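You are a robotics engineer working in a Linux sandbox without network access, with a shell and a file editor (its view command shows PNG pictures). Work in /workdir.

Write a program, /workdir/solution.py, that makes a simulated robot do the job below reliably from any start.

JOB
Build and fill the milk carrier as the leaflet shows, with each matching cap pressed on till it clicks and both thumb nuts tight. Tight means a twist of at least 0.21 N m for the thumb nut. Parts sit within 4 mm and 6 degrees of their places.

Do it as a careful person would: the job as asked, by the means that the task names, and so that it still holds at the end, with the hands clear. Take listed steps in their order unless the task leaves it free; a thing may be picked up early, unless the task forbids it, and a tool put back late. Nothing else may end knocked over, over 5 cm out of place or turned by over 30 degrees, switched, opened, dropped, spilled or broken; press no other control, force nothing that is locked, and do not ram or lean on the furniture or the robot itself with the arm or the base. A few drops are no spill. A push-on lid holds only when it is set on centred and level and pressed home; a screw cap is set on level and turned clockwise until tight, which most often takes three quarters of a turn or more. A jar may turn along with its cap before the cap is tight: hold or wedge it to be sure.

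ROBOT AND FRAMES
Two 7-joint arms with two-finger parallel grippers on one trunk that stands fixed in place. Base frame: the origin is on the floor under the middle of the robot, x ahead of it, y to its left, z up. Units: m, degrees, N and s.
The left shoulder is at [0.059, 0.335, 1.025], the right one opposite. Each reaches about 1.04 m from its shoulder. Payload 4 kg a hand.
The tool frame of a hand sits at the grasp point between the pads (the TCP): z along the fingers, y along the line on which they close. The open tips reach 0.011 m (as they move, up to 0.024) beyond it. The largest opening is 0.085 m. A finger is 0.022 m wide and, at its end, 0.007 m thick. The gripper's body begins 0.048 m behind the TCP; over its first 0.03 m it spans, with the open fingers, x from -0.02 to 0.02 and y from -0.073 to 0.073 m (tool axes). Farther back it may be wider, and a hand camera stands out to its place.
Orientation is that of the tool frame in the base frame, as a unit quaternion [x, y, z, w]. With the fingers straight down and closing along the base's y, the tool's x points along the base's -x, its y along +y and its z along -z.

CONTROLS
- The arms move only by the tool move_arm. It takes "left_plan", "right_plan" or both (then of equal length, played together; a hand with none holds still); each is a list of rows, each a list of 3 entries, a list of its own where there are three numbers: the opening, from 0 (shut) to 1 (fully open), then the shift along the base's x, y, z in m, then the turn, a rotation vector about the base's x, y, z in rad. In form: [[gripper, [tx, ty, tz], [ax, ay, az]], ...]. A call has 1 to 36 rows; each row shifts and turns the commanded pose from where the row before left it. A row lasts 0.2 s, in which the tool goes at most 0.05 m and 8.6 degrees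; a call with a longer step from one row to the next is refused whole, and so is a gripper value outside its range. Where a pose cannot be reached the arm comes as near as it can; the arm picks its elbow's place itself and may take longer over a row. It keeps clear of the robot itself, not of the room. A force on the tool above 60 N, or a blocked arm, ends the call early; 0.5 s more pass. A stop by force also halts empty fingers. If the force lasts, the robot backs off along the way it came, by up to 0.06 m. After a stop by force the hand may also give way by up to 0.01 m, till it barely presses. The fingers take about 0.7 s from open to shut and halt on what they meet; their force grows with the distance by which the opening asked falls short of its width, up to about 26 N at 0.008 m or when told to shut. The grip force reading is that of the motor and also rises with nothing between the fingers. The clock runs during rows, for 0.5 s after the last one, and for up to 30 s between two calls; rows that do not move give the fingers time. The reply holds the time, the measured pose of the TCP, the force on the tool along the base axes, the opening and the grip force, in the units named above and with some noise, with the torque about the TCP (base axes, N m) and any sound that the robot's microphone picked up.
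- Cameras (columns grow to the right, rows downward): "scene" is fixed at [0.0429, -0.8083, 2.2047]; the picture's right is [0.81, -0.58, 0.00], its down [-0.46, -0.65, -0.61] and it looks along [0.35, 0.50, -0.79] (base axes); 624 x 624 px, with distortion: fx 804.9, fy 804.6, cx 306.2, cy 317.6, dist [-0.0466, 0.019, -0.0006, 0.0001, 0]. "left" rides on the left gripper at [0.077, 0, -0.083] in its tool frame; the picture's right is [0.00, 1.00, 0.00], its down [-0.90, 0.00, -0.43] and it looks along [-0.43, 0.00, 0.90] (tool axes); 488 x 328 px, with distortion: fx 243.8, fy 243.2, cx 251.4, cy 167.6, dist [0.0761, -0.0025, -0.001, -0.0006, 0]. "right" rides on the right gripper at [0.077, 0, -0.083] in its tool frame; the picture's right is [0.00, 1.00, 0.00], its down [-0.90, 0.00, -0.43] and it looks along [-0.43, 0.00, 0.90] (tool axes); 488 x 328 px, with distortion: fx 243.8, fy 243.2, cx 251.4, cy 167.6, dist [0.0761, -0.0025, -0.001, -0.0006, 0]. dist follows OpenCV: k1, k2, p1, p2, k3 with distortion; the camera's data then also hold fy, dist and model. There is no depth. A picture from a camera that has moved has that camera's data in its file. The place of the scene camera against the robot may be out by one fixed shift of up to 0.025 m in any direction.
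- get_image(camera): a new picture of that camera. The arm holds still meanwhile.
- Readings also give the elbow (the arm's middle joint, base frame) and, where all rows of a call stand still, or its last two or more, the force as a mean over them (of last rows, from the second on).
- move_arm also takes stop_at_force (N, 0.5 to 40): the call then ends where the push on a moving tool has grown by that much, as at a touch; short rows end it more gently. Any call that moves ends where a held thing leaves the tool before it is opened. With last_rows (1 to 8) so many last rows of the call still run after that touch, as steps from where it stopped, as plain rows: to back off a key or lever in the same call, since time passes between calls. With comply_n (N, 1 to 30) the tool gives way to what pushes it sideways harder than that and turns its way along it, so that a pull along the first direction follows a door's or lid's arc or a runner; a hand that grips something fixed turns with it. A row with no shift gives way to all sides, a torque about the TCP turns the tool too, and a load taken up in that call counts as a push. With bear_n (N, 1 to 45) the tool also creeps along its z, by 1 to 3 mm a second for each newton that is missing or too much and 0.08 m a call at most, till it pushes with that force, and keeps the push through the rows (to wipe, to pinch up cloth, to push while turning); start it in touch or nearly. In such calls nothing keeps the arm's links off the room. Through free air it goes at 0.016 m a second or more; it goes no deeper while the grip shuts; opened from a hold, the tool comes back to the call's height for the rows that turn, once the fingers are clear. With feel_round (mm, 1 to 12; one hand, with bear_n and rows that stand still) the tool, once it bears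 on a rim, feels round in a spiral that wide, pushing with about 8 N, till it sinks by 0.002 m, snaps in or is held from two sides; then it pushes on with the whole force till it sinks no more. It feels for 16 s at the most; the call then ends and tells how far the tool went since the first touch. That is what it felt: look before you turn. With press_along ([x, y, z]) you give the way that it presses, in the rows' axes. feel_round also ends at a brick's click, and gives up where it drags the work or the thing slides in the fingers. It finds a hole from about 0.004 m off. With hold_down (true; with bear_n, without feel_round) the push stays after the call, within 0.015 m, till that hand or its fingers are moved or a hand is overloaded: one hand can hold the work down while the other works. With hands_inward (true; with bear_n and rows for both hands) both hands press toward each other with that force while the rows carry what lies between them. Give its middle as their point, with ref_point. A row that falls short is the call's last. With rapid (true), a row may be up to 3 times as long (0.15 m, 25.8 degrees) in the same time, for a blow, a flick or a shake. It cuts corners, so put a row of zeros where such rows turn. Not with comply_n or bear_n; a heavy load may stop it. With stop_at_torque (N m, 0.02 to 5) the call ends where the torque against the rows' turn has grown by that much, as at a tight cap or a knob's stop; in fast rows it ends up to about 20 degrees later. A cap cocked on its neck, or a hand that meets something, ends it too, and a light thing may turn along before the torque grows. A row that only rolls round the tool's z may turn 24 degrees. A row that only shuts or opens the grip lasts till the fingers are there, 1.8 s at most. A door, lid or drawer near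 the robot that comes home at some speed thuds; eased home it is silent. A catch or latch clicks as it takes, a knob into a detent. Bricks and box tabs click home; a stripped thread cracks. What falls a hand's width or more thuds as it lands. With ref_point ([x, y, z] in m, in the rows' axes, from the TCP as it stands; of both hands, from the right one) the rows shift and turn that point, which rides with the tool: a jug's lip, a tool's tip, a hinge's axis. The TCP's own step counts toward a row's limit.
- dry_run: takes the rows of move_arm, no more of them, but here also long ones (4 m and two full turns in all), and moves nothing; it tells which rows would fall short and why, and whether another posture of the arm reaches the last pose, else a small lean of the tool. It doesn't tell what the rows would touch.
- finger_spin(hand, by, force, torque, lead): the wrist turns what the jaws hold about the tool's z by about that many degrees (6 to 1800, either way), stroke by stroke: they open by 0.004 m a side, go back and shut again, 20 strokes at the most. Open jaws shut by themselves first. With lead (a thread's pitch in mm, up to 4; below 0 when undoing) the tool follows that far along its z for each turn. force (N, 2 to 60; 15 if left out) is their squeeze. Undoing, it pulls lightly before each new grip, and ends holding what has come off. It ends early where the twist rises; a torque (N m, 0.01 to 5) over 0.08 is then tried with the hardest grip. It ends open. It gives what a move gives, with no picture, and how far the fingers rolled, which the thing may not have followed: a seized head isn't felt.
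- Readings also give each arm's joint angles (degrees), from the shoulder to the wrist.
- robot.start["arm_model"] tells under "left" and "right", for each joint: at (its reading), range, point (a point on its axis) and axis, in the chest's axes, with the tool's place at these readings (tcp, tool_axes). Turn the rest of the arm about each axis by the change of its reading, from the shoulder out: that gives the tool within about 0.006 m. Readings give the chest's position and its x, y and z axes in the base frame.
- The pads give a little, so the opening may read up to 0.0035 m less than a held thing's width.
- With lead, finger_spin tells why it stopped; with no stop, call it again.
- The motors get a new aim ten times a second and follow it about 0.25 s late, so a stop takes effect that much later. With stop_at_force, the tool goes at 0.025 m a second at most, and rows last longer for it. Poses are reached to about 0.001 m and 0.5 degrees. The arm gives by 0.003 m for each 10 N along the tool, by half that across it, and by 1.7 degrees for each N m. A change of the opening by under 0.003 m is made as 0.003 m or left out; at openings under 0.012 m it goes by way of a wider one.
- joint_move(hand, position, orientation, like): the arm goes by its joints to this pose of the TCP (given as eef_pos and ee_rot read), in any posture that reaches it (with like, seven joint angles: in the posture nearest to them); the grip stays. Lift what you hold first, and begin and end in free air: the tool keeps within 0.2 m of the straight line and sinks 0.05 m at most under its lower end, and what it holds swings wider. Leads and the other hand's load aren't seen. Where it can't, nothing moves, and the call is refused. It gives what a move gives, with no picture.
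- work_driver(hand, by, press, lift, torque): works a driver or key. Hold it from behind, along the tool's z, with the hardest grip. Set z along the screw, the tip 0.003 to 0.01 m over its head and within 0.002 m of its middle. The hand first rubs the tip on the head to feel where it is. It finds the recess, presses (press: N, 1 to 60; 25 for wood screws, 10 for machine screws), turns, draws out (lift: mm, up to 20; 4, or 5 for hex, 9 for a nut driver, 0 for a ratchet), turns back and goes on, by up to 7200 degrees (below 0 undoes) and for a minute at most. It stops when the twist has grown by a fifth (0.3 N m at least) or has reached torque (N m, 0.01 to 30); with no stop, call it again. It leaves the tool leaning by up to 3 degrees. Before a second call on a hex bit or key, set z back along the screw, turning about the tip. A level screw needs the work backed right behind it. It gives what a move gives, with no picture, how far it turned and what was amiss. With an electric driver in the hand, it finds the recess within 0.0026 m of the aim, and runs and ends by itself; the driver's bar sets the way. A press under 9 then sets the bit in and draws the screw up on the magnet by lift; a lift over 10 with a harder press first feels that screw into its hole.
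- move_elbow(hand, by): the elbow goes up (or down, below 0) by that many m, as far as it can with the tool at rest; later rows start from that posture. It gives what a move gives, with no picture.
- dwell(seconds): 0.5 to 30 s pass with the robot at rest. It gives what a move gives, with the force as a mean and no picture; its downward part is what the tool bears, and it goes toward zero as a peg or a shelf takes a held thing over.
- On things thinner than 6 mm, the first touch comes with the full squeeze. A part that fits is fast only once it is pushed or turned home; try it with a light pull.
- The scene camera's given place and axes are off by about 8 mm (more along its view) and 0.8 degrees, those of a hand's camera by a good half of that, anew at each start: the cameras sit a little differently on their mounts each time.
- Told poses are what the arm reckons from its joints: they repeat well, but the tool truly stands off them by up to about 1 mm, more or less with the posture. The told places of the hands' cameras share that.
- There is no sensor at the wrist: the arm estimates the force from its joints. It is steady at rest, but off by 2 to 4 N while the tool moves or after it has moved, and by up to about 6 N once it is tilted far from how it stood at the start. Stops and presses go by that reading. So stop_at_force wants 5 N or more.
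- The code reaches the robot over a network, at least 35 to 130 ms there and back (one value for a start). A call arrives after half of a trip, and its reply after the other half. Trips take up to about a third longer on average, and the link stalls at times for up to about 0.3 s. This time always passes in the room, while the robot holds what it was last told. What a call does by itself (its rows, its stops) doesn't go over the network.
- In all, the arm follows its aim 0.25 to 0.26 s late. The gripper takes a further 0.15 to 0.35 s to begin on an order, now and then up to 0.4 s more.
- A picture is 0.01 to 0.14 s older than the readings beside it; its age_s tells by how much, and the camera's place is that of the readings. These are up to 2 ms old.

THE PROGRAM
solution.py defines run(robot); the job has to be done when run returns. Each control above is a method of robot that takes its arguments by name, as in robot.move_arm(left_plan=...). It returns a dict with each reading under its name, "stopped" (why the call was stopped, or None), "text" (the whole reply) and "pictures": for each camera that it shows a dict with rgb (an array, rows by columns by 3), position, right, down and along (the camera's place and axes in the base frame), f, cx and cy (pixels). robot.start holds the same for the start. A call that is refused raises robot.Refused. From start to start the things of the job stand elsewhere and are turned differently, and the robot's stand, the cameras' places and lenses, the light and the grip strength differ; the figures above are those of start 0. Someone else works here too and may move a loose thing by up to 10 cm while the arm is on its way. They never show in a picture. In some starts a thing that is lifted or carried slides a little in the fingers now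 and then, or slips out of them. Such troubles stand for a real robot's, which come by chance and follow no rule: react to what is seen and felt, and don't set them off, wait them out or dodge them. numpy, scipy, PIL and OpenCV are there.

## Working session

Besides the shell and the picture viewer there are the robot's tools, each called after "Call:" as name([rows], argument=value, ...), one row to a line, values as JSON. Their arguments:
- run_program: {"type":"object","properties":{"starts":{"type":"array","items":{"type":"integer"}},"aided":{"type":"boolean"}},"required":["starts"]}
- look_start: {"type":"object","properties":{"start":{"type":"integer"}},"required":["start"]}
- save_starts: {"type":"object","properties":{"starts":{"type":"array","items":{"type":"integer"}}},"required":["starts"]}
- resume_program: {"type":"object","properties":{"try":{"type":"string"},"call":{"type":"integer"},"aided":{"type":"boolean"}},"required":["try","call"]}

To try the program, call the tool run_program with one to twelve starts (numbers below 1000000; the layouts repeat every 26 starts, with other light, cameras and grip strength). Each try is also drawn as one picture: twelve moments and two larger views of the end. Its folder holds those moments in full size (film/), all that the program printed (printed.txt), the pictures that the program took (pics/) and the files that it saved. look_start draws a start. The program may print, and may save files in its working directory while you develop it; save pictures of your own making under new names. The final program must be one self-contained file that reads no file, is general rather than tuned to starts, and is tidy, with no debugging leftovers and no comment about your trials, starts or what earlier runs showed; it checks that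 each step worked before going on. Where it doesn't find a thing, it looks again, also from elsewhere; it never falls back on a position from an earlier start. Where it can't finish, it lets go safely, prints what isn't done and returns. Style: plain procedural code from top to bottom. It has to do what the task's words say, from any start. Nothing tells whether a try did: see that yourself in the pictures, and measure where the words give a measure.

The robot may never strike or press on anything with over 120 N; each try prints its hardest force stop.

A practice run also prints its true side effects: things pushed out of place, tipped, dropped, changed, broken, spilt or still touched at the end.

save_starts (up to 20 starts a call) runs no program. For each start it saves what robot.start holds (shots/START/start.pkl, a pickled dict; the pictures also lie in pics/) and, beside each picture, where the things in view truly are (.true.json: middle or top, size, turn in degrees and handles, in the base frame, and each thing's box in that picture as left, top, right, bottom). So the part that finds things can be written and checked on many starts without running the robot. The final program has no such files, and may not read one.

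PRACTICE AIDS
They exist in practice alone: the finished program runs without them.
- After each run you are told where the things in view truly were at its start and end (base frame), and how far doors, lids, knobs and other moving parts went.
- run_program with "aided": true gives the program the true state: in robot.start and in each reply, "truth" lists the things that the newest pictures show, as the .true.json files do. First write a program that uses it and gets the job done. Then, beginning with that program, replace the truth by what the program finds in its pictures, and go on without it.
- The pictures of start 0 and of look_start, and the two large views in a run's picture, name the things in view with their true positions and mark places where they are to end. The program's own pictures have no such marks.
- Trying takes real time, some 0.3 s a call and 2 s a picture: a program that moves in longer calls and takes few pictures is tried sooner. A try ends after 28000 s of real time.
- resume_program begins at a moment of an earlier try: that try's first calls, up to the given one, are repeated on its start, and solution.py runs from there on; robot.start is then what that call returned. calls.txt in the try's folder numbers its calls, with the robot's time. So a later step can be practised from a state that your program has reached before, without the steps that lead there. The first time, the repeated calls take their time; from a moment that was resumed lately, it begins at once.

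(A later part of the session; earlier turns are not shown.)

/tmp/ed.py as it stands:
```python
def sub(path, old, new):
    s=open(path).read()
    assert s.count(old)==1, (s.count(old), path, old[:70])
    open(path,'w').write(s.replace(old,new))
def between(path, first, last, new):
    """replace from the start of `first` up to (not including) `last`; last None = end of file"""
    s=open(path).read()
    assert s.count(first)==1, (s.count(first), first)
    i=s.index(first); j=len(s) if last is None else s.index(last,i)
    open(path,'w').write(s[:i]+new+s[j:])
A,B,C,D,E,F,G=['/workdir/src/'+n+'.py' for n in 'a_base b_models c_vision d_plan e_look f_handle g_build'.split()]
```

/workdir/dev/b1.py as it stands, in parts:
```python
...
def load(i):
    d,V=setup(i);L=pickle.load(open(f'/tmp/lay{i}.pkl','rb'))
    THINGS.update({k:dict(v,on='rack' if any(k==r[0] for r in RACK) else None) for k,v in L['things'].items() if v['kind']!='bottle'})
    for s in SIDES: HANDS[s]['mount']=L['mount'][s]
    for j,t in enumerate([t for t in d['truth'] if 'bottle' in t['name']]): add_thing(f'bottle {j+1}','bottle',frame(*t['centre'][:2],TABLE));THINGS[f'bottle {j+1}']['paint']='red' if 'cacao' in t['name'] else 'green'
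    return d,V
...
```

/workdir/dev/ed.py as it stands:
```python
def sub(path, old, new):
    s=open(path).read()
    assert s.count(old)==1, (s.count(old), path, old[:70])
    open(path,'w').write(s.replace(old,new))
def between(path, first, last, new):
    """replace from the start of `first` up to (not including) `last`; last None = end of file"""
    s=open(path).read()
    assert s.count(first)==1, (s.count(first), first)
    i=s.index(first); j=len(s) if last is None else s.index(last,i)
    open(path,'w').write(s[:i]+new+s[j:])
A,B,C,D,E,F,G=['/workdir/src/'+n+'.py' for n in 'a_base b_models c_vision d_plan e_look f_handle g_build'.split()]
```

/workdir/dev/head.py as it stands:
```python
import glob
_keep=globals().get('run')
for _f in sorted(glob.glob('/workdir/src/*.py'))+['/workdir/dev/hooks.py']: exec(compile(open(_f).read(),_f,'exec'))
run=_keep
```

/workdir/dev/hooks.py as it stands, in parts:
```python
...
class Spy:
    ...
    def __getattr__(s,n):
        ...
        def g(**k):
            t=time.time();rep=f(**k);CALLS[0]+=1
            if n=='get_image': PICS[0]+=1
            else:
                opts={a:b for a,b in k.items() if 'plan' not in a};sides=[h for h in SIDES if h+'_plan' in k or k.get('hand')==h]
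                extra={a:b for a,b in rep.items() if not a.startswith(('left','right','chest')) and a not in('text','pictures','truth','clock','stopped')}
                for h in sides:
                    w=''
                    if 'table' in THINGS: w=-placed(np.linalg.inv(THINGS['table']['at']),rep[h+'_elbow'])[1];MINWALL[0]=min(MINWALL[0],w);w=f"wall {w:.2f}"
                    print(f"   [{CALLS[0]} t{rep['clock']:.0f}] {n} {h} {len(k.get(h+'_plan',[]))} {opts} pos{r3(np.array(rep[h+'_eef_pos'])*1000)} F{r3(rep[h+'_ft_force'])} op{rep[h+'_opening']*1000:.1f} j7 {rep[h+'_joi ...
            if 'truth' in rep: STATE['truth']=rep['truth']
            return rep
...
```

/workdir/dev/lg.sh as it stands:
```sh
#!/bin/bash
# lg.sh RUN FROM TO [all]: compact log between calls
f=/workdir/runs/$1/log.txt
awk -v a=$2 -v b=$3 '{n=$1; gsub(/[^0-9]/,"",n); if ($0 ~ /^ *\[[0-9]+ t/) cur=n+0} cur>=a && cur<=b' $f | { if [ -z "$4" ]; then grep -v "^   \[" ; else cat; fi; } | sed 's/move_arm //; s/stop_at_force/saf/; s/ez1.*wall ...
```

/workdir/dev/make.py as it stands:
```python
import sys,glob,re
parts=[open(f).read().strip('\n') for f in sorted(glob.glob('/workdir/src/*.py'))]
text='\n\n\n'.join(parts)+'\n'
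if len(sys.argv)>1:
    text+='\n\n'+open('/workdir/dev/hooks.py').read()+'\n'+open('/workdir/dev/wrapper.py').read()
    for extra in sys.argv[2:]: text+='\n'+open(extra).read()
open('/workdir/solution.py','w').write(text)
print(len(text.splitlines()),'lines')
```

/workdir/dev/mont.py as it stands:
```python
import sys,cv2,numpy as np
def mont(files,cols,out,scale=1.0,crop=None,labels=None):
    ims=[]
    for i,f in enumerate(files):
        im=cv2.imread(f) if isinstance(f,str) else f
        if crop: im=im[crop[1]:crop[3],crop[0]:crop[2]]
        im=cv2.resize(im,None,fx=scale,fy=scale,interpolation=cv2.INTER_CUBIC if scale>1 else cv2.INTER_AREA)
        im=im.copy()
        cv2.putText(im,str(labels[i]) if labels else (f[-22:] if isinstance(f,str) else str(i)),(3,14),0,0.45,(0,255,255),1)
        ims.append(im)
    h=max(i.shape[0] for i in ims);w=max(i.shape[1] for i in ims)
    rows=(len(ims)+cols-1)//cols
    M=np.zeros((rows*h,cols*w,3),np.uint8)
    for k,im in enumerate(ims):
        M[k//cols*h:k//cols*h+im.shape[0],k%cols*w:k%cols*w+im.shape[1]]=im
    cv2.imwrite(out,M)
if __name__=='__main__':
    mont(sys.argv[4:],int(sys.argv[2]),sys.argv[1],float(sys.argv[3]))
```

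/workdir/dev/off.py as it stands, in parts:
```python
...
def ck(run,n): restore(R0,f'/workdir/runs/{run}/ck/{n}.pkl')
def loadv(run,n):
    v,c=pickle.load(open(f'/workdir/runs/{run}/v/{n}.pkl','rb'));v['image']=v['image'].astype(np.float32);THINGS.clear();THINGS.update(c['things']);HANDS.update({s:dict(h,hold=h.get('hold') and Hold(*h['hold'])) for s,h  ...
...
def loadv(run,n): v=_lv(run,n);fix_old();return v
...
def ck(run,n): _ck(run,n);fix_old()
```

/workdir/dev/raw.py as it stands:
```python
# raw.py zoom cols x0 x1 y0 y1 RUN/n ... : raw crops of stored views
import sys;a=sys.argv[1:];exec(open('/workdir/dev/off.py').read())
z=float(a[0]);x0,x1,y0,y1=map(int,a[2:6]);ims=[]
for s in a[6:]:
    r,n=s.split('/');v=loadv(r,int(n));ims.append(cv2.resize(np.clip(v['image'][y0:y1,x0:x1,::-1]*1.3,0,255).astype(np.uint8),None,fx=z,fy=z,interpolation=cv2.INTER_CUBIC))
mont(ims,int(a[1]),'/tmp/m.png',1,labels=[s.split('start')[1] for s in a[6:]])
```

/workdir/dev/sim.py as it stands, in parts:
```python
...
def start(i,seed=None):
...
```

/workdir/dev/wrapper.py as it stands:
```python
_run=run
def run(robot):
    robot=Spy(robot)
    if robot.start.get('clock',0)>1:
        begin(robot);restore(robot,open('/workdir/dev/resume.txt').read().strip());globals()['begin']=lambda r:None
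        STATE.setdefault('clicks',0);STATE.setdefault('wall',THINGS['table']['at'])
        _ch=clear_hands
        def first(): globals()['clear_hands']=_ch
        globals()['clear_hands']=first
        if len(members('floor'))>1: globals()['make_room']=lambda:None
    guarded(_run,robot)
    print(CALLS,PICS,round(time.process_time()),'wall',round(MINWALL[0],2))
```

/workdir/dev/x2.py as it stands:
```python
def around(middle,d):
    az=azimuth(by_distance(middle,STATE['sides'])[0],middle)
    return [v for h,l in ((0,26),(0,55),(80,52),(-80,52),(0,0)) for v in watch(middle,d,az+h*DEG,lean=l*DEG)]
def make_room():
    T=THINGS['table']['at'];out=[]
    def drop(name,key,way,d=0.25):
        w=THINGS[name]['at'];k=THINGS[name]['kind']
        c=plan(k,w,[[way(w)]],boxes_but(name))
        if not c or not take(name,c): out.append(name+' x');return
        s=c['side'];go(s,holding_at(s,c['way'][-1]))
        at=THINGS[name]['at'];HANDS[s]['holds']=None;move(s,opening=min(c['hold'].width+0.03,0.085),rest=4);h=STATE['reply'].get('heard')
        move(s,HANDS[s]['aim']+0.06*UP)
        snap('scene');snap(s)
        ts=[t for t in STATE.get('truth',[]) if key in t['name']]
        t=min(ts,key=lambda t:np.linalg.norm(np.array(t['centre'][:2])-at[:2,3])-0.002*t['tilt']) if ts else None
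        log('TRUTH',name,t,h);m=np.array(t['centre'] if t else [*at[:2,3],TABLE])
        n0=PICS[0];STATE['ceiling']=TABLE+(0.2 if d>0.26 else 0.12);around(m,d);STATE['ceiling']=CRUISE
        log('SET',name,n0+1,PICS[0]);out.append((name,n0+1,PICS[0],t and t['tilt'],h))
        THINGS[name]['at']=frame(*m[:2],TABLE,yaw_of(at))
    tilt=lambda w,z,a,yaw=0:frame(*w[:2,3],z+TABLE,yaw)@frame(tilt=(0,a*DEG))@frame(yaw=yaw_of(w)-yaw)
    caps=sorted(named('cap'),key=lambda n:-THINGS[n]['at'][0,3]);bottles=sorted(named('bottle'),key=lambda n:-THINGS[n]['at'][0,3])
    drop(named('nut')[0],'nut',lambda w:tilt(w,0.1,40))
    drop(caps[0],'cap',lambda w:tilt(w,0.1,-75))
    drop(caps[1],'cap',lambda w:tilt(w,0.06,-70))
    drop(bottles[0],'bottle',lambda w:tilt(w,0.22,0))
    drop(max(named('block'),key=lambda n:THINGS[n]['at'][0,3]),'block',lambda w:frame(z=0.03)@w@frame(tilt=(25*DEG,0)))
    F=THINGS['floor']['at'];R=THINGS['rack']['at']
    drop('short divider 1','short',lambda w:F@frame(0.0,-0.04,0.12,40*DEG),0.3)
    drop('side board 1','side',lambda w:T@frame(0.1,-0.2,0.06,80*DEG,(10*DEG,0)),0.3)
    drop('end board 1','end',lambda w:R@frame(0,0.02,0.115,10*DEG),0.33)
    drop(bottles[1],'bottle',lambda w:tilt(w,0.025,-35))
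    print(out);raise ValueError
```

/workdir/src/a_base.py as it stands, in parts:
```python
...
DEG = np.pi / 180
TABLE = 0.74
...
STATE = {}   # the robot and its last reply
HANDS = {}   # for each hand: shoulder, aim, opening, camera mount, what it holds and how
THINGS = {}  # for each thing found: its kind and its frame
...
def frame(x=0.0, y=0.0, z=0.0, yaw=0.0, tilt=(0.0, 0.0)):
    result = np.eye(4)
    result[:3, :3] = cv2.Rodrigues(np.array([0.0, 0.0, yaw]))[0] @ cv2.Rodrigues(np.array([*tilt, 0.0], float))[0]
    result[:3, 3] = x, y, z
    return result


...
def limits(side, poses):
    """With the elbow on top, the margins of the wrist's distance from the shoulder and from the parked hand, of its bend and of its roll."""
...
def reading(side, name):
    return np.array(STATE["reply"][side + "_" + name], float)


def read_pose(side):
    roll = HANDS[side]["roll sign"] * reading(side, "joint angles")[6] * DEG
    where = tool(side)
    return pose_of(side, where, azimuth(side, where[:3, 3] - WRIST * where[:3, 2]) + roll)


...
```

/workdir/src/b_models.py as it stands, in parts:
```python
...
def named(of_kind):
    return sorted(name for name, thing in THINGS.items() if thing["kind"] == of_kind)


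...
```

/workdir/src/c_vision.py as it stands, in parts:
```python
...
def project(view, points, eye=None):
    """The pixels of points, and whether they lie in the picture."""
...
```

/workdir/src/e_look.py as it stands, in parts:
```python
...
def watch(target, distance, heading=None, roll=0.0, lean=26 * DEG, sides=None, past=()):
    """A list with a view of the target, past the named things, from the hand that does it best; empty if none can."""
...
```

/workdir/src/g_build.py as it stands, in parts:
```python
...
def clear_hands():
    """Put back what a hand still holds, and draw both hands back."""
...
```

```bash
cd /workdir; python3 dev/raw.py 2 5 170 330 90 250 027_start79/{39,40,41,42,43,48,49,50,51,52}; dev/lg.sh 027_start79 257 263 a;  dev/lg.sh 027_start79 336 344 a
```

```text
[257 t479 p63] search bottle 2 [[806,-325]] 0.1s
[257 t479 p63] took False
[257 t479 p63] TAKE block 1 right 14.5 grip [0,13.1,96.1] rot[104.1,-104.1,37.9] to [756,-209.8,770] rot[24.2,7.9,35.6]
   [258 t482] right 8 {} pos[732,-204.8,941.7] F[-1.2,1.9,1] op63.5 j7 -104.2   
   [259 t483] right 2 {} pos[731.5,-205.4,961.4] F[-1.9,2.6,-0.3] op63.5 j7 -101.5   
   [260 t484] right 3 {} pos[731.5,-205.1,961.8] F[-1.9,2.7,-0.4] op63.5 j7 -101.5   
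   [261 t485] right 2 {} pos[731.4,-206.4,972.8] F[-2.3,1.4,-0.4] op63.5 j7 -100.6   
   [262 t485] right 3 {} pos[731.4,-206.3,972.7] F[-2.4,1.4,-0.5] op63.5 j7 -100.6   
   [263 t487] right 2 {} pos[731.2,-207.5,992.5] F[-0.7,2,0] op63.5 j7 -98.3   
[263 t487 p63] TROUBLE the right arm was held up: fell short
[263 t487 p63] CHECKPOINT 263 trouble
   [336 t618] right 20 {} pos[726.5,-326.6,981.8] F[-0.9,2.6,0.2] op0 j7 -54.7   {'stops so far': 1}
[337 t618 p82] search bottle 2 [[806,-326]] 0.1s
[337 t618 p82] took False
[337 t618 p82] TAKE block 1 right 14.5 grip [0,13.1,96.1] rot[104.1,-104.1,37.9] to [756,-209.8,770] rot[24.2,7.9,35.6]
   [338 t621] right 8 {} pos[731.4,-203.7,941.4] F[-3.1,1.7,0.7] op62.9 j7 -102.3   {'stops so far': 1}
   [339 t622] right 2 {} pos[731.4,-206.6,952] F[-0.6,2.7,0.6] op62.9 j7 -101.4   {'stops so far': 1}
   [340 t622] right 3 {} pos[731.3,-206.5,951.9] F[-0.6,2.7,0.7] op62.9 j7 -101.4   {'stops so far': 1}
   [341 t623] right 2 {} pos[731.3,-207.6,961.7] F[-1.8,2.4,1.5] op62.9 j7 -100.9   {'stops so far': 1}
   [342 t624] right 3 {} pos[731.4,-208,962.1] F[-2,2.2,1.7] op62.9 j7 -100.9   {'stops so far': 1}
   [343 t625] right 2 {} pos[730.9,-209.5,972] F[-1.9,1.5,-0.6] op62.9 j7 -100.1   {'stops so far': 1}
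[343 t625 p82] TROUBLE the right arm was held up: fell short
[343 t625 p82] CHECKPOINT 343 trouble
   [344 t626] right 16 {'saf': 8} pos[730.9,-210.4,981.1] F[-2,2.2,-1.9] op62.9 j7 -101   {'stops so far': 1}
```

View /tmp/m.png

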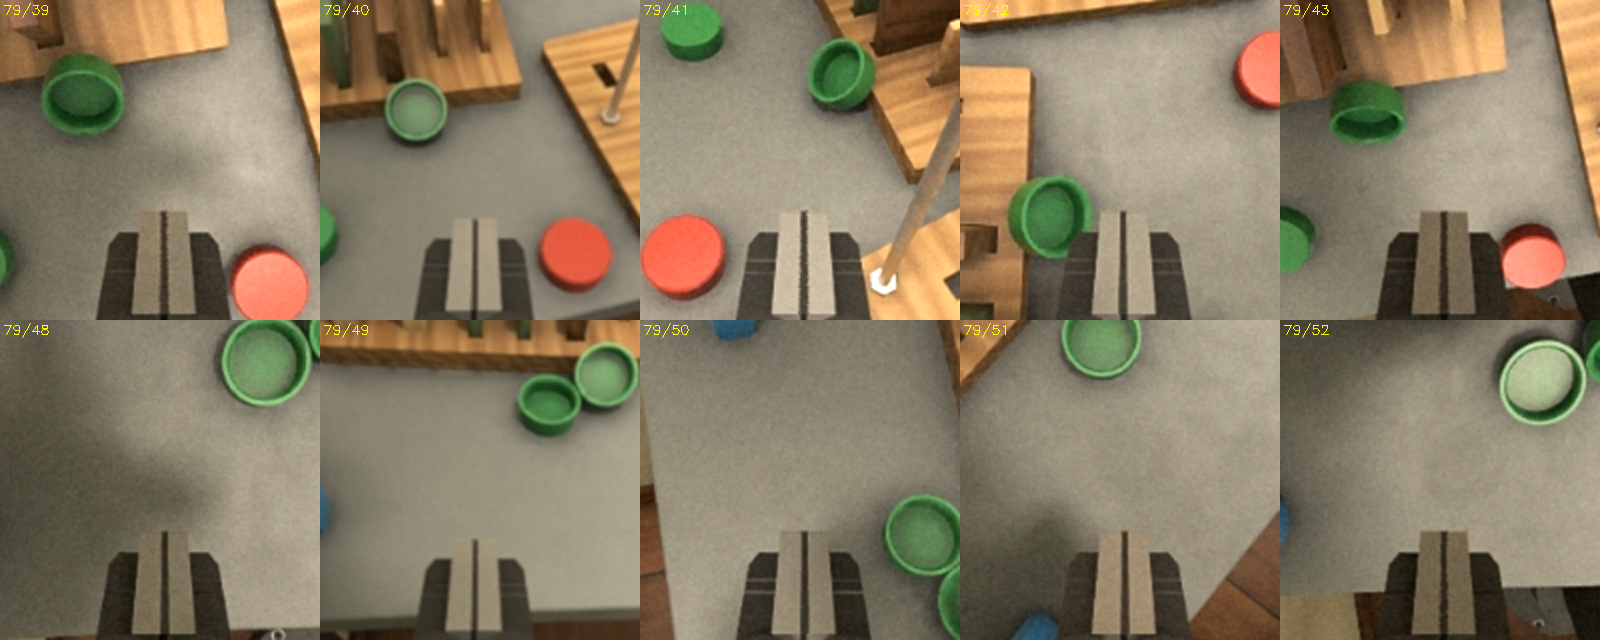

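```bash
cd /workdir; sed -n '258,260p' runs/027_start79/calls.txt | cut -c1-400; python3 - <<'E'
exec(open('/workdir/dev/off.py').read())
ck('027_start79',263)
print(HANDS['right']['aim'],limits('right',HANDS['right']['aim']).ravel(),HANDS['right']['shoulder'])
d=pickle.load(open('/workdir/shots/0/start.pkl','rb'))
m=d['arm_model']['right']
for k in m: print(k,np.round(m[k],3).tolist())
E
```

```text
258 481.9 s move_arm
259 482.9 s move_arm
260 483.7 s move_arm
[ 0.7314 -0.2063  0.9927 -0.7697  0.0029 -0.6806] [0.0957 0.2813 0.1798 0.1696 0.162  0.2838] [ 0.056  -0.3336  1.0247]
at [-46.15, 36.8, -87.3, 90.66, 36.81, 87.77, 137.83]
range [[-175.0, 175.0], [-126.0, 126.0], [-175.0, 175.0], [2.0, 145.0], [-175.0, 175.0], [-117.0, 117.0], [-175.0, 175.0]]
point [[0.06, -0.33, -0.128], [0.056, -0.334, 0.0], [0.139, -0.429, 0.168], [0.223, -0.516, 0.341], [0.374, -0.373, 0.337], [0.452, -0.302, 0.333], [0.453, -0.301, 0.165]]
axis [[0.0, 0.0, 1.0], [0.721, 0.693, 0.0], [-0.415, 0.432, -0.801], [-0.52, 0.61, 0.598], [-0.742, -0.67, 0.038], [-0.67, 0.742, -0.0], [-0.001, -0.0, 1.0]]Traceback (most recent call last):
  File "<stdin>", line 6, in <module>
    return _wrapfunc(a, 'round', decimals=decimals, out=out)
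    return _wrapit(obj, method, *args, **kwds)
    result = getattr(arr, method)(*args, **kwds)
numpy._core._exceptions._UFuncOutputCastingError: Cannot cast ufunc 'multiply' output from dtype('float64') to dtype('bool') with casting rule 'same_kind'
```

```bash
cd /workdir; cat > dev/x3.py <<'E'
def make_room():
    s='right';R=STATE['robot'];HANDS[s]['aim']=read_pose(s)
    print(HANDS[s]['aim'],reading(s,'joint angles'),reading(s,'elbow'))
    r=R.dry_run(right_plan=[[0.5,[0,0,-0.03],[0,0,0]]]);print(r['text'][:700])
    r=R.move_arm(right_plan=[[0.5,[0,0,-0.015],[0,0,0]]]*2);print(r['text'][:900])
    raise ValueError
E
echo /workdir/runs/027_start79/ck/263.pkl > dev/resume.txt; python3 dev/make.py dev dev/x3.py; sed -n '1,3p;258,264p' runs/027_start79/calls.txt
```

```text
2093 lines
1 5.0 s move_arm
2 10.4 s move_arm
3 12.7 s move_arm
258 481.9 s move_arm
259 482.9 s move_arm
260 483.7 s move_arm
261 484.7 s move_arm
262 485.4 s move_arm
263 487.0 s move_arm
264 489.9 s move_arm
```

Call:
resume_program(try="027_start79", call=263)

```text
start 79: the program ran to its end; ended at 489 s after 3 calls; force stops 0; side effects: none; picture: runs/028_start79/film.png
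truly, at the start (base frame, m): carrier floor middle [0.714, -0.01, 0.844], turned -94.0 degrees; end board middle [0.765, 0.395, 0.835], turned -95.0 degrees; side board middle [0.757, 0.304, 0.78], turned -5.0 degrees; short divider middle [0.749, 0.198, 0.775], turned -95.0 degrees; freezer block middle [0.537, 0.012, 0.792], turned -137.0 degrees; end board middle [0.761, 0.347, 0.835], turned -95.0 degrees; side board middle [0.755, 0.27, 0.78], turned -5.0 degrees; short divider middle [0.746, 0.167, 0.775], turned -95.0 degrees; freezer block middle [0.756, -0.21, 0.792], turned 126.0 degrees; long divider middle [0.752, 0.234, 0.775], turned -5.0 degrees; handle bar middle [0.861, -0.057, 0.748], turned -92.0 degrees; plain milk bottle middle [0.632, -0.219, 0.81], turned -82.0 degrees; cacao milk bottle middle [0.566, -0.312, 0.81], turned 36.0 degrees; cacao milk bottle middle [0.806, -0.325, 0.81], turned -79.0 degrees; plain milk bottle middle [0.644, -0.402, 0.81], turned -4.0 degrees; thumb nut middle [0.569, 0.09, 0.748], turned -23.0 degrees
truly, at the end (base frame, m): carrier floor middle [0.605, -0.001, 0.844], turned -86.0 degrees; end board middle [0.765, 0.395, 0.835], turned -95.0 degrees; side board middle [0.757, 0.304, 0.78], turned -5.0 degrees; short divider middle [0.749, 0.198, 0.775], turned -95.0 degrees; freezer block middle [0.545, 0.431, 0.792], turned 0.0 degrees; end board middle [0.761, 0.347, 0.835], turned -95.0 degrees; side board middle [0.755, 0.27, 0.78], turned -5.0 degrees; short divider middle [0.746, 0.167, 0.775], turned -95.0 degrees; freezer block middle [0.756, -0.21, 0.792], turned 126.0 degrees; long divider middle [0.752, 0.234, 0.775], turned -5.0 degrees; handle bar middle [0.796, 0.003, 0.748], turned -85.0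 degrees; plain milk bottle middle [0.632, -0.219, 0.81], turned -82.0 degrees; cacao milk bottle middle [0.566, -0.312, 0.81], turned 36.0 degrees; cacao milk bottle middle [0.806, -0.325, 0.81], turned -79.0 degrees; plain milk bottle middle [0.644, -0.402, 0.81], turned -4.0 degrees; thumb nut middle [0.684, -0.309, 0.748], turned -54.0 degrees
[ 0.7311 -0.2076  0.9925 -0.7713  0.0077 -0.6864] [175.4 -68.9  90.3  66.1 109.8 106.7 -98.3] [ 0.4499 -0.3492  1.1817]
CRASH                                         ~~~^^^^^^^^^^^^
KeyError: 'right_elbow'

[266] [64] 1 wall 9
```

```bash
cd /workdir; python3 - <<'E'
exec(open('/workdir/dev/ed.py').read())
H='/workdir/dev/hooks.py'
sub(H,"j7 {rep[h+'_joint angles'][6]} ez","j{[round(a) for a in rep[h+'_joint angles']]} ez")
sub(H,"if n=='get_image': PICS[0]+=1","if n=='get_image': PICS[0]+=1\n            elif n=='dry_run': pass")
s=open('/workdir/dev/x2.py').read()
s=s.replace("    return [v for h,l in ((0,26),(0,55),(80,52),(-80,52),(0,0)) for v in watch(middle,d,az+h*DEG,lean=l*DEG)]","""    for h,l in ((0,26),(0,55),(80,52),(-80,52),(0,0)):
        try: watch(middle,d,az+h*DEG,lean=l*DEG)
        except Trouble: pass""")
s=s.replace("STATE['ceiling']=TABLE+(0.2 if d>0.26 else 0.12)","STATE['ceiling']=TABLE+(0.22 if d>0.31 else 0.16)")
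a=s.index("    drop(named('nut')[0]");b=s.index("    print(out)")
s=s[:a]+"""    F=THINGS['floor']['at'];R=THINGS['rack']['at']
    drop(max(named('nut'),key=lambda n:THINGS[n]['at'][0,3]),'nut',lambda w:tilt(w,0.1,-30))
    drop(max(named('block'),key=lambda n:THINGS[n]['at'][0,3]),'block',lambda w:frame(z=0.03)@w@frame(tilt=(25*DEG,0)))
    drop('short divider 1','short',lambda w:F@frame(0.0,-0.04,0.12,40*DEG),0.3)
    drop('side board 1','side',lambda w:T@frame(0.11,-0.27,0.06,80*DEG,(10*DEG,0)),0.3)
    drop('end board 1','end',lambda w:R@frame(0,0.02,0.115,10*DEG),0.33)
    drop(bottles[0],'bottle',lambda w:tilt(w,0.025,-35))
"""+s[b:]
s=s.replace("    def drop(name,key,way,d=0.25):","    def drop(*a):\n        try: drop1(*a)\n        except Trouble: out.append(a[0]+' T');clear_hands()\n    def drop1(name,key,way,d=0.25):")
open('/workdir/dev/x2.py','w').write(s)
E
echo /workdir/runs/025_start79/ck/127.pkl > dev/resume.txt; python3 dev/make.py dev dev/x2.py
```

```text
2122 lines
```

Call:
resume_program(try="025_start79", call=127, aided=true)

```text
start 79: the program ran to its end; ended at 543 s after 177 calls; force stops 0; side effects: none; picture: runs/029_start79/film.png
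truly, at the start (base frame, m): carrier floor middle [0.714, -0.01, 0.844], turned -94.0 degrees; end board middle [0.765, 0.395, 0.835], turned -95.0 degrees; side board middle [0.757, 0.304, 0.78], turned -5.0 degrees; short divider middle [0.749, 0.198, 0.775], turned -95.0 degrees; freezer block middle [0.537, 0.012, 0.792], turned -137.0 degrees; end board middle [0.761, 0.347, 0.835], turned -95.0 degrees; side board middle [0.755, 0.27, 0.78], turned -5.0 degrees; short divider middle [0.746, 0.167, 0.775], turned -95.0 degrees; freezer block middle [0.756, -0.21, 0.792], turned 126.0 degrees; long divider middle [0.752, 0.234, 0.775], turned -5.0 degrees; handle bar middle [0.861, -0.057, 0.748], turned -92.0 degrees; plain milk bottle middle [0.632, -0.219, 0.81], turned -82.0 degrees; cacao milk bottle middle [0.566, -0.312, 0.81], turned 36.0 degrees; cacao milk bottle middle [0.806, -0.325, 0.81], turned -79.0 degrees; plain milk bottle middle [0.644, -0.402, 0.81], turned -4.0 degrees; thumb nut middle [0.569, 0.09, 0.748], turned -23.0 degrees
truly, at the end (base frame, m): carrier floor middle [0.605, -0.001, 0.844], turned -86.0 degrees; end board middle [0.765, 0.395, 0.835], turned -95.0 degrees; side board middle [0.757, 0.304, 0.78], turned -5.0 degrees; short divider middle [0.749, 0.198, 0.775], turned -95.0 degrees; freezer block middle [0.545, 0.431, 0.792], turned 0.0 degrees; end board middle [0.741, 0.262, 0.847], turned -95.0 degrees; side board middle [0.616, 0.3, 0.755], turned 71.0 degrees; short divider middle [0.602, -0.062, 0.76], turned -69.0 degrees; freezer block middle [0.784, -0.241, 0.753], turned -147.0 degrees; long divider middle [0.751, 0.23, 0.775], turned -5.0 degrees; handle bar middle [0.796, 0.003, 0.748], turned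 -85.0 degrees; plain milk bottle middle [0.632, -0.219, 0.81], turned -82.0 degrees; cacao milk bottle middle [0.566, -0.312, 0.81], turned 36.0 degrees; cacao milk bottle middle [0.718, -0.364, 0.767], turned -104.0 degrees; plain milk bottle middle [0.644, -0.403, 0.81], turned -3.0 degrees; thumb nut middle [0.731, -0.315, 0.748], turned -50.0 degrees
[('nut 1', 39, 43, 180, None), ('block 1', 48, 52, 90, None), ('short divider 1', 57, 61, 90, 'thud'), ('side board 1', 66, 70, 79, None), ('end board 1', 74, 78, 12, None), ('bottle 2', 82, 86, 90, None)]
CRASH room
    print(out);raise ValueError
               ^^^^^^^^^^^^^^^^
ValueError

[304] [87] 15 wall 0.08
```

```bash
cd /workdir; python3 dev/raw.py 1 3 0 488 0 328 029_start79/{57,58,59,66,67,68,74,75,76,82,83,48}; grep TRUTH runs/029_start79/log.txt | cut -c1-200; grep -o "move_arm [lr][a-z]* [0-9]* .*" runs/029_start79/log.txt | sed 's/move_arm \(.\)[a-z]* [0-9]* {.*} pos/\1/; s/F\[.*op[-0-9.]*//; s/ez.*//; s/\.[0-9]//g; s/, /,/g' | awk 'NR%3==0' | paste - - - | head -50
```

```text
[139 t264 p38] TRUTH nut 1 {'name': 'thumb nut', 'centre': [0.73, -0.317, 0.748], 'size': [0.028, 0.028, 0.016], 'yaw': -50.0, 'tilt': 180, 'foot_top_z': [0.74, 0.756]} None
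[161 t299 p47] TRUTH block 1 {'name': 'freezer block', 'centre': [0.784, -0.241, 0.753], 'size': [0.026, 0.054, 0.104], 'yaw': -147.0, 'tilt': 90, 'foot_top_z': [0.74, 0.766]} None
[192 t350 p56] TRUTH short divider 1 {'name': 'short divider', 'centre': [0.602, -0.062, 0.76], 'size': [0.006, 0.128, 0.06], 'yaw': -60.0, 'tilt': 90, 'foot_top_z': [0.757, 0.763]} thud
[229 t419 p65] TRUTH side board 1 {'name': 'side board', 'centre': [0.616, 0.3, 0.755], 'size': [0.171, 0.008, 0.07], 'yaw': 71.0, 'tilt': 79, 'foot_top_z': [0.74, 0.769]} None
[264 t476 p73] TRUTH end board 1 {'name': 'end board', 'centre': [0.749, 0.261, 0.85], 'size': [0.016, 0.166, 0.178], 'yaw': -95.0, 'tilt': 12, 'foot_top_z': [0.75, 0.951]} None
[292 t521 p81] TRUTH bottle 2 {'name': 'cacao milk bottle', 'centre': [0.715, -0.372, 0.767], 'size': [0.054, 0.054, 0.14], 'yaw': -104.0, 'tilt': 90, 'foot_top_z': [0.736, 0.798]} None
r[679,-308,767]  j[-16,59,-39,78,50,50,-52] 	r[671,-305,865]  j[8,38,-3,98,40,24,-151] 	r[694,-318,940]  j[-26,41,-47,87,48,43,-35] 
r[708,-208,937]  j[37,66,28,34,21,92,-102] 	r[733,-178,866]  j[38,59,20,59,26,60,-94] 	r[748,-199,848]  j[35,61,20,58,26,58,-93] 
r[773,-232,922]  j[15,62,5,29,9,83,-67] 	r[715,-347,932]  j[-54,72,-77,76,26,46,59] 	l[676,-18,970]  j[8,39,-18,83,-31,27,61] 
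l[440,320,1100]  j[18,-2,16,100,0,66,0] 	r[412,-464,1099]  j[-88,-1,-64,99,-2,66,4] 	l[716,168,840]  j[19,57,13,53,-11,66,-3] 
l[720,168,821]  j[19,59,13,52,-11,65,-4] 	l[589,-58,929]  j[47,55,27,43,-17,84,-73] 	r[569,-77,1001]  j[-11,32,-58,94,44,48,-34] 
l[473,-41,962]  j[84,38,29,92,39,53,-107] 	r[630,-159,925]  j[-26,73,-72,56,19,80,87] 	l[481,200,1030]  j[72,2,60,116,-10,37,17] 
l[491,170,1013]  j[75,7,66,119,-30,32,39] 	r[649,-39,999]  j[12,56,-54,39,44,93,-16] 	l[748,270,933]  j[18,60,50,37,-43,88,14] 
l[752,270,809]  j[20,67,48,48,-46,74,19] 	l[604,256,863]  j[38,63,69,68,-47,89,-58] 	l[584,294,943]  j[50,32,62,105,-38,40,17] 
r[451,310,934]  j[80,64,2,48,62,72,-106] 	l[483,296,1055]  j[63,4,56,106,7,53,-30] 	l[610,300,945]  j[-30,32,-33,94,-3,40,51] 
l[614,322,949]  j[-16,38,-8,74,-18,70,100] 	l[662,299,943]  j[12,44,20,61,-14,75,17] 	l[727,346,915]  j[6,49,19,57,-18,67,16] 
l[720,250,1013]  j[15,47,22,44,-15,83,-5] 	l[713,264,1071]  j[18,30,24,68,-17,58,12] 	l[440,320,1099]  j[30,-2,28,101,1,67,0] 
l[568,319,1055]  j[13,6,25,112,-41,32,58] 	l[735,270,1075]  j[22,40,42,54,-33,74,21] 	l[440,320,1099]  j[47,-3,44,101,3,66,-1] 
r[801,-326,884]  j[8,58,24,46,-23,64,10] 	r[722,-330,883]  j[-26,44,-28,93,-10,15,114] 	r[683,-370,934]  j[10,33,22,90,-23,35,19] 
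r[741,-373,935]  j[6,56,34,41,-28,83,12] 		
```

View /tmp/m.png

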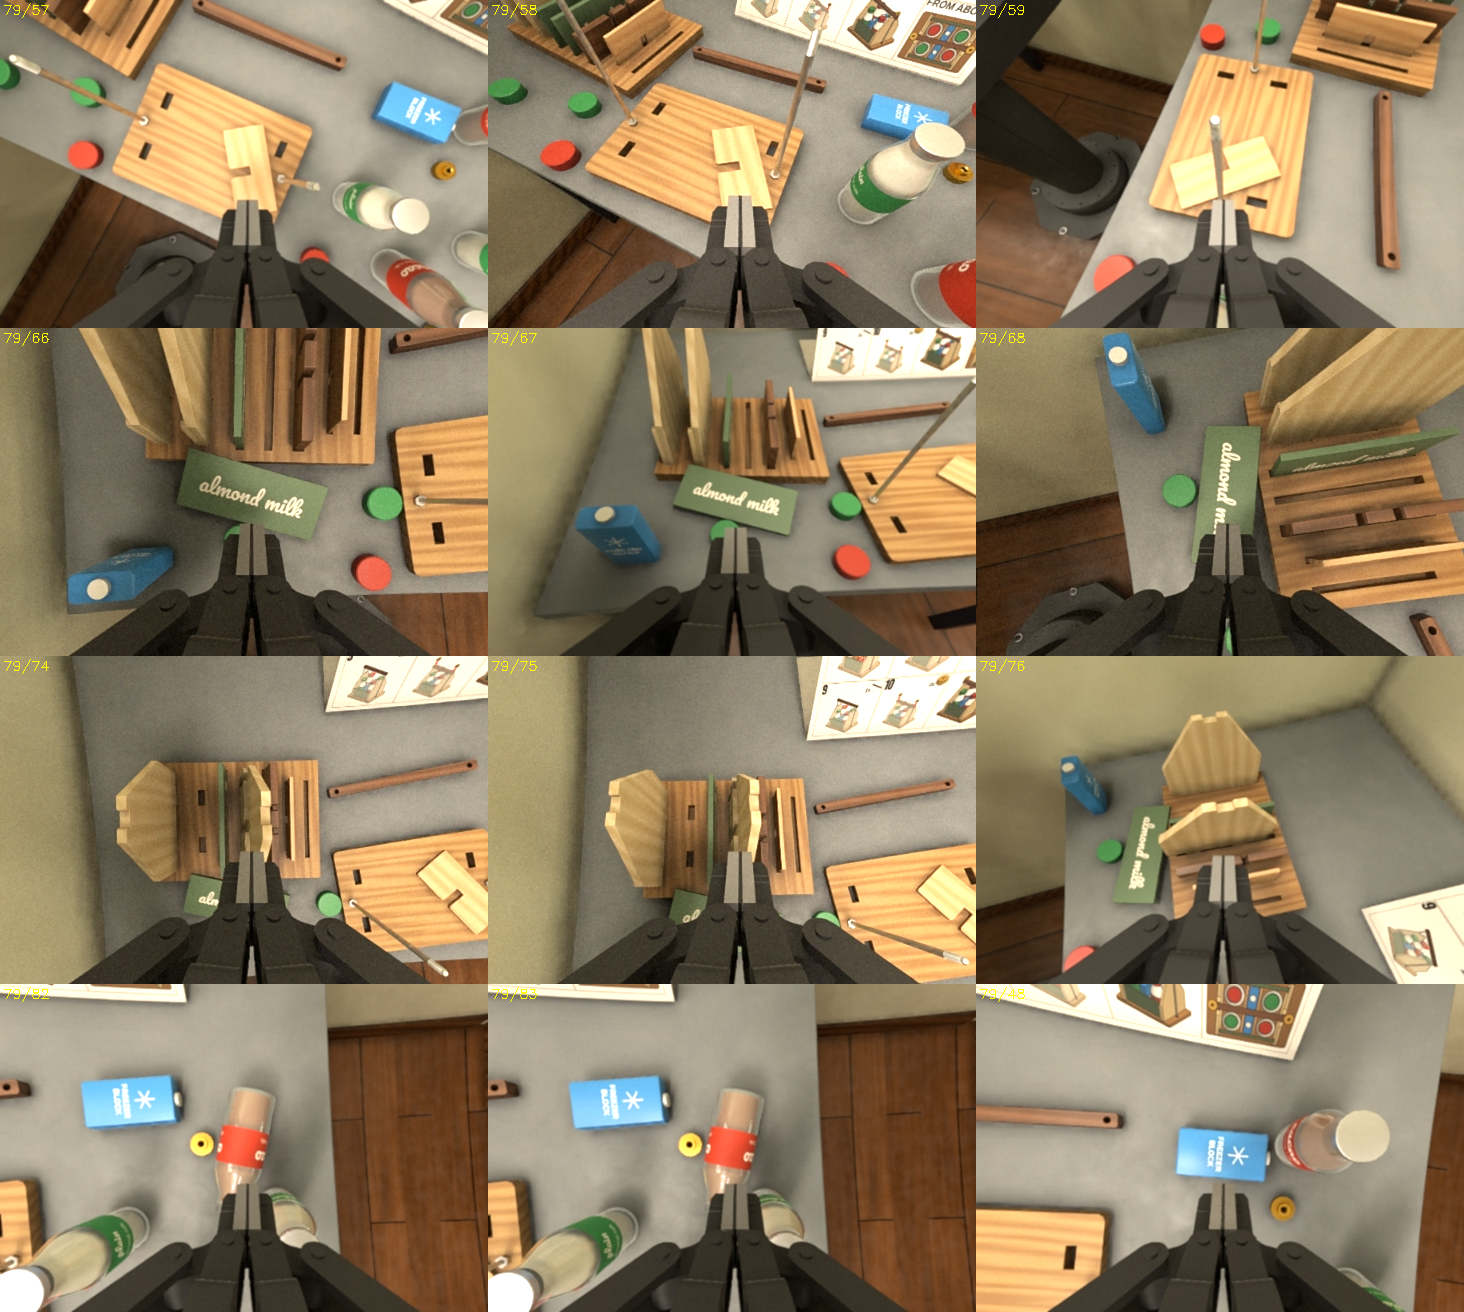

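```bash
cd /workdir; cat > /tmp/c.py <<'E'
exec(open('/workdir/dev/off.py').read())
ims=[]
for n in (39,40,41,42,43,37):
    v=loadv('029_start79',n);p=project(v,np.array([0.7305,-0.316,0.748]))[0].astype(int) if n!=37 else None
    if n==37: v=loadv('029_start79',36);p=project(v,THINGS['nut 1']['at'][:3,3]+[0,0,0.008])[0].astype(int)
    r=24 if n!=37 else 48
    ims.append(cv2.resize(np.clip(v['image'][max(p[1]-r,0):p[1]+r,max(p[0]-r,0):p[0]+r,::-1]*1.2,0,255).astype(np.uint8),(240,240),interpolation=cv2.INTER_CUBIC))
v=loadv('029_start79',66);ims.append(cv2.resize(v['image'][115:215,170:335,::-1].astype(np.uint8),(396,240),interpolation=cv2.INTER_CUBIC))
v=loadv('029_start79',85);ims.append(cv2.resize(v['image'][60:240,150:350,::-1].astype(np.uint8),(267,240),interpolation=cv2.INTER_CUBIC))
mont(ims,4,'/tmp/m.png',1)
E
python3 /tmp/c.py
```

```text
(no output)
```

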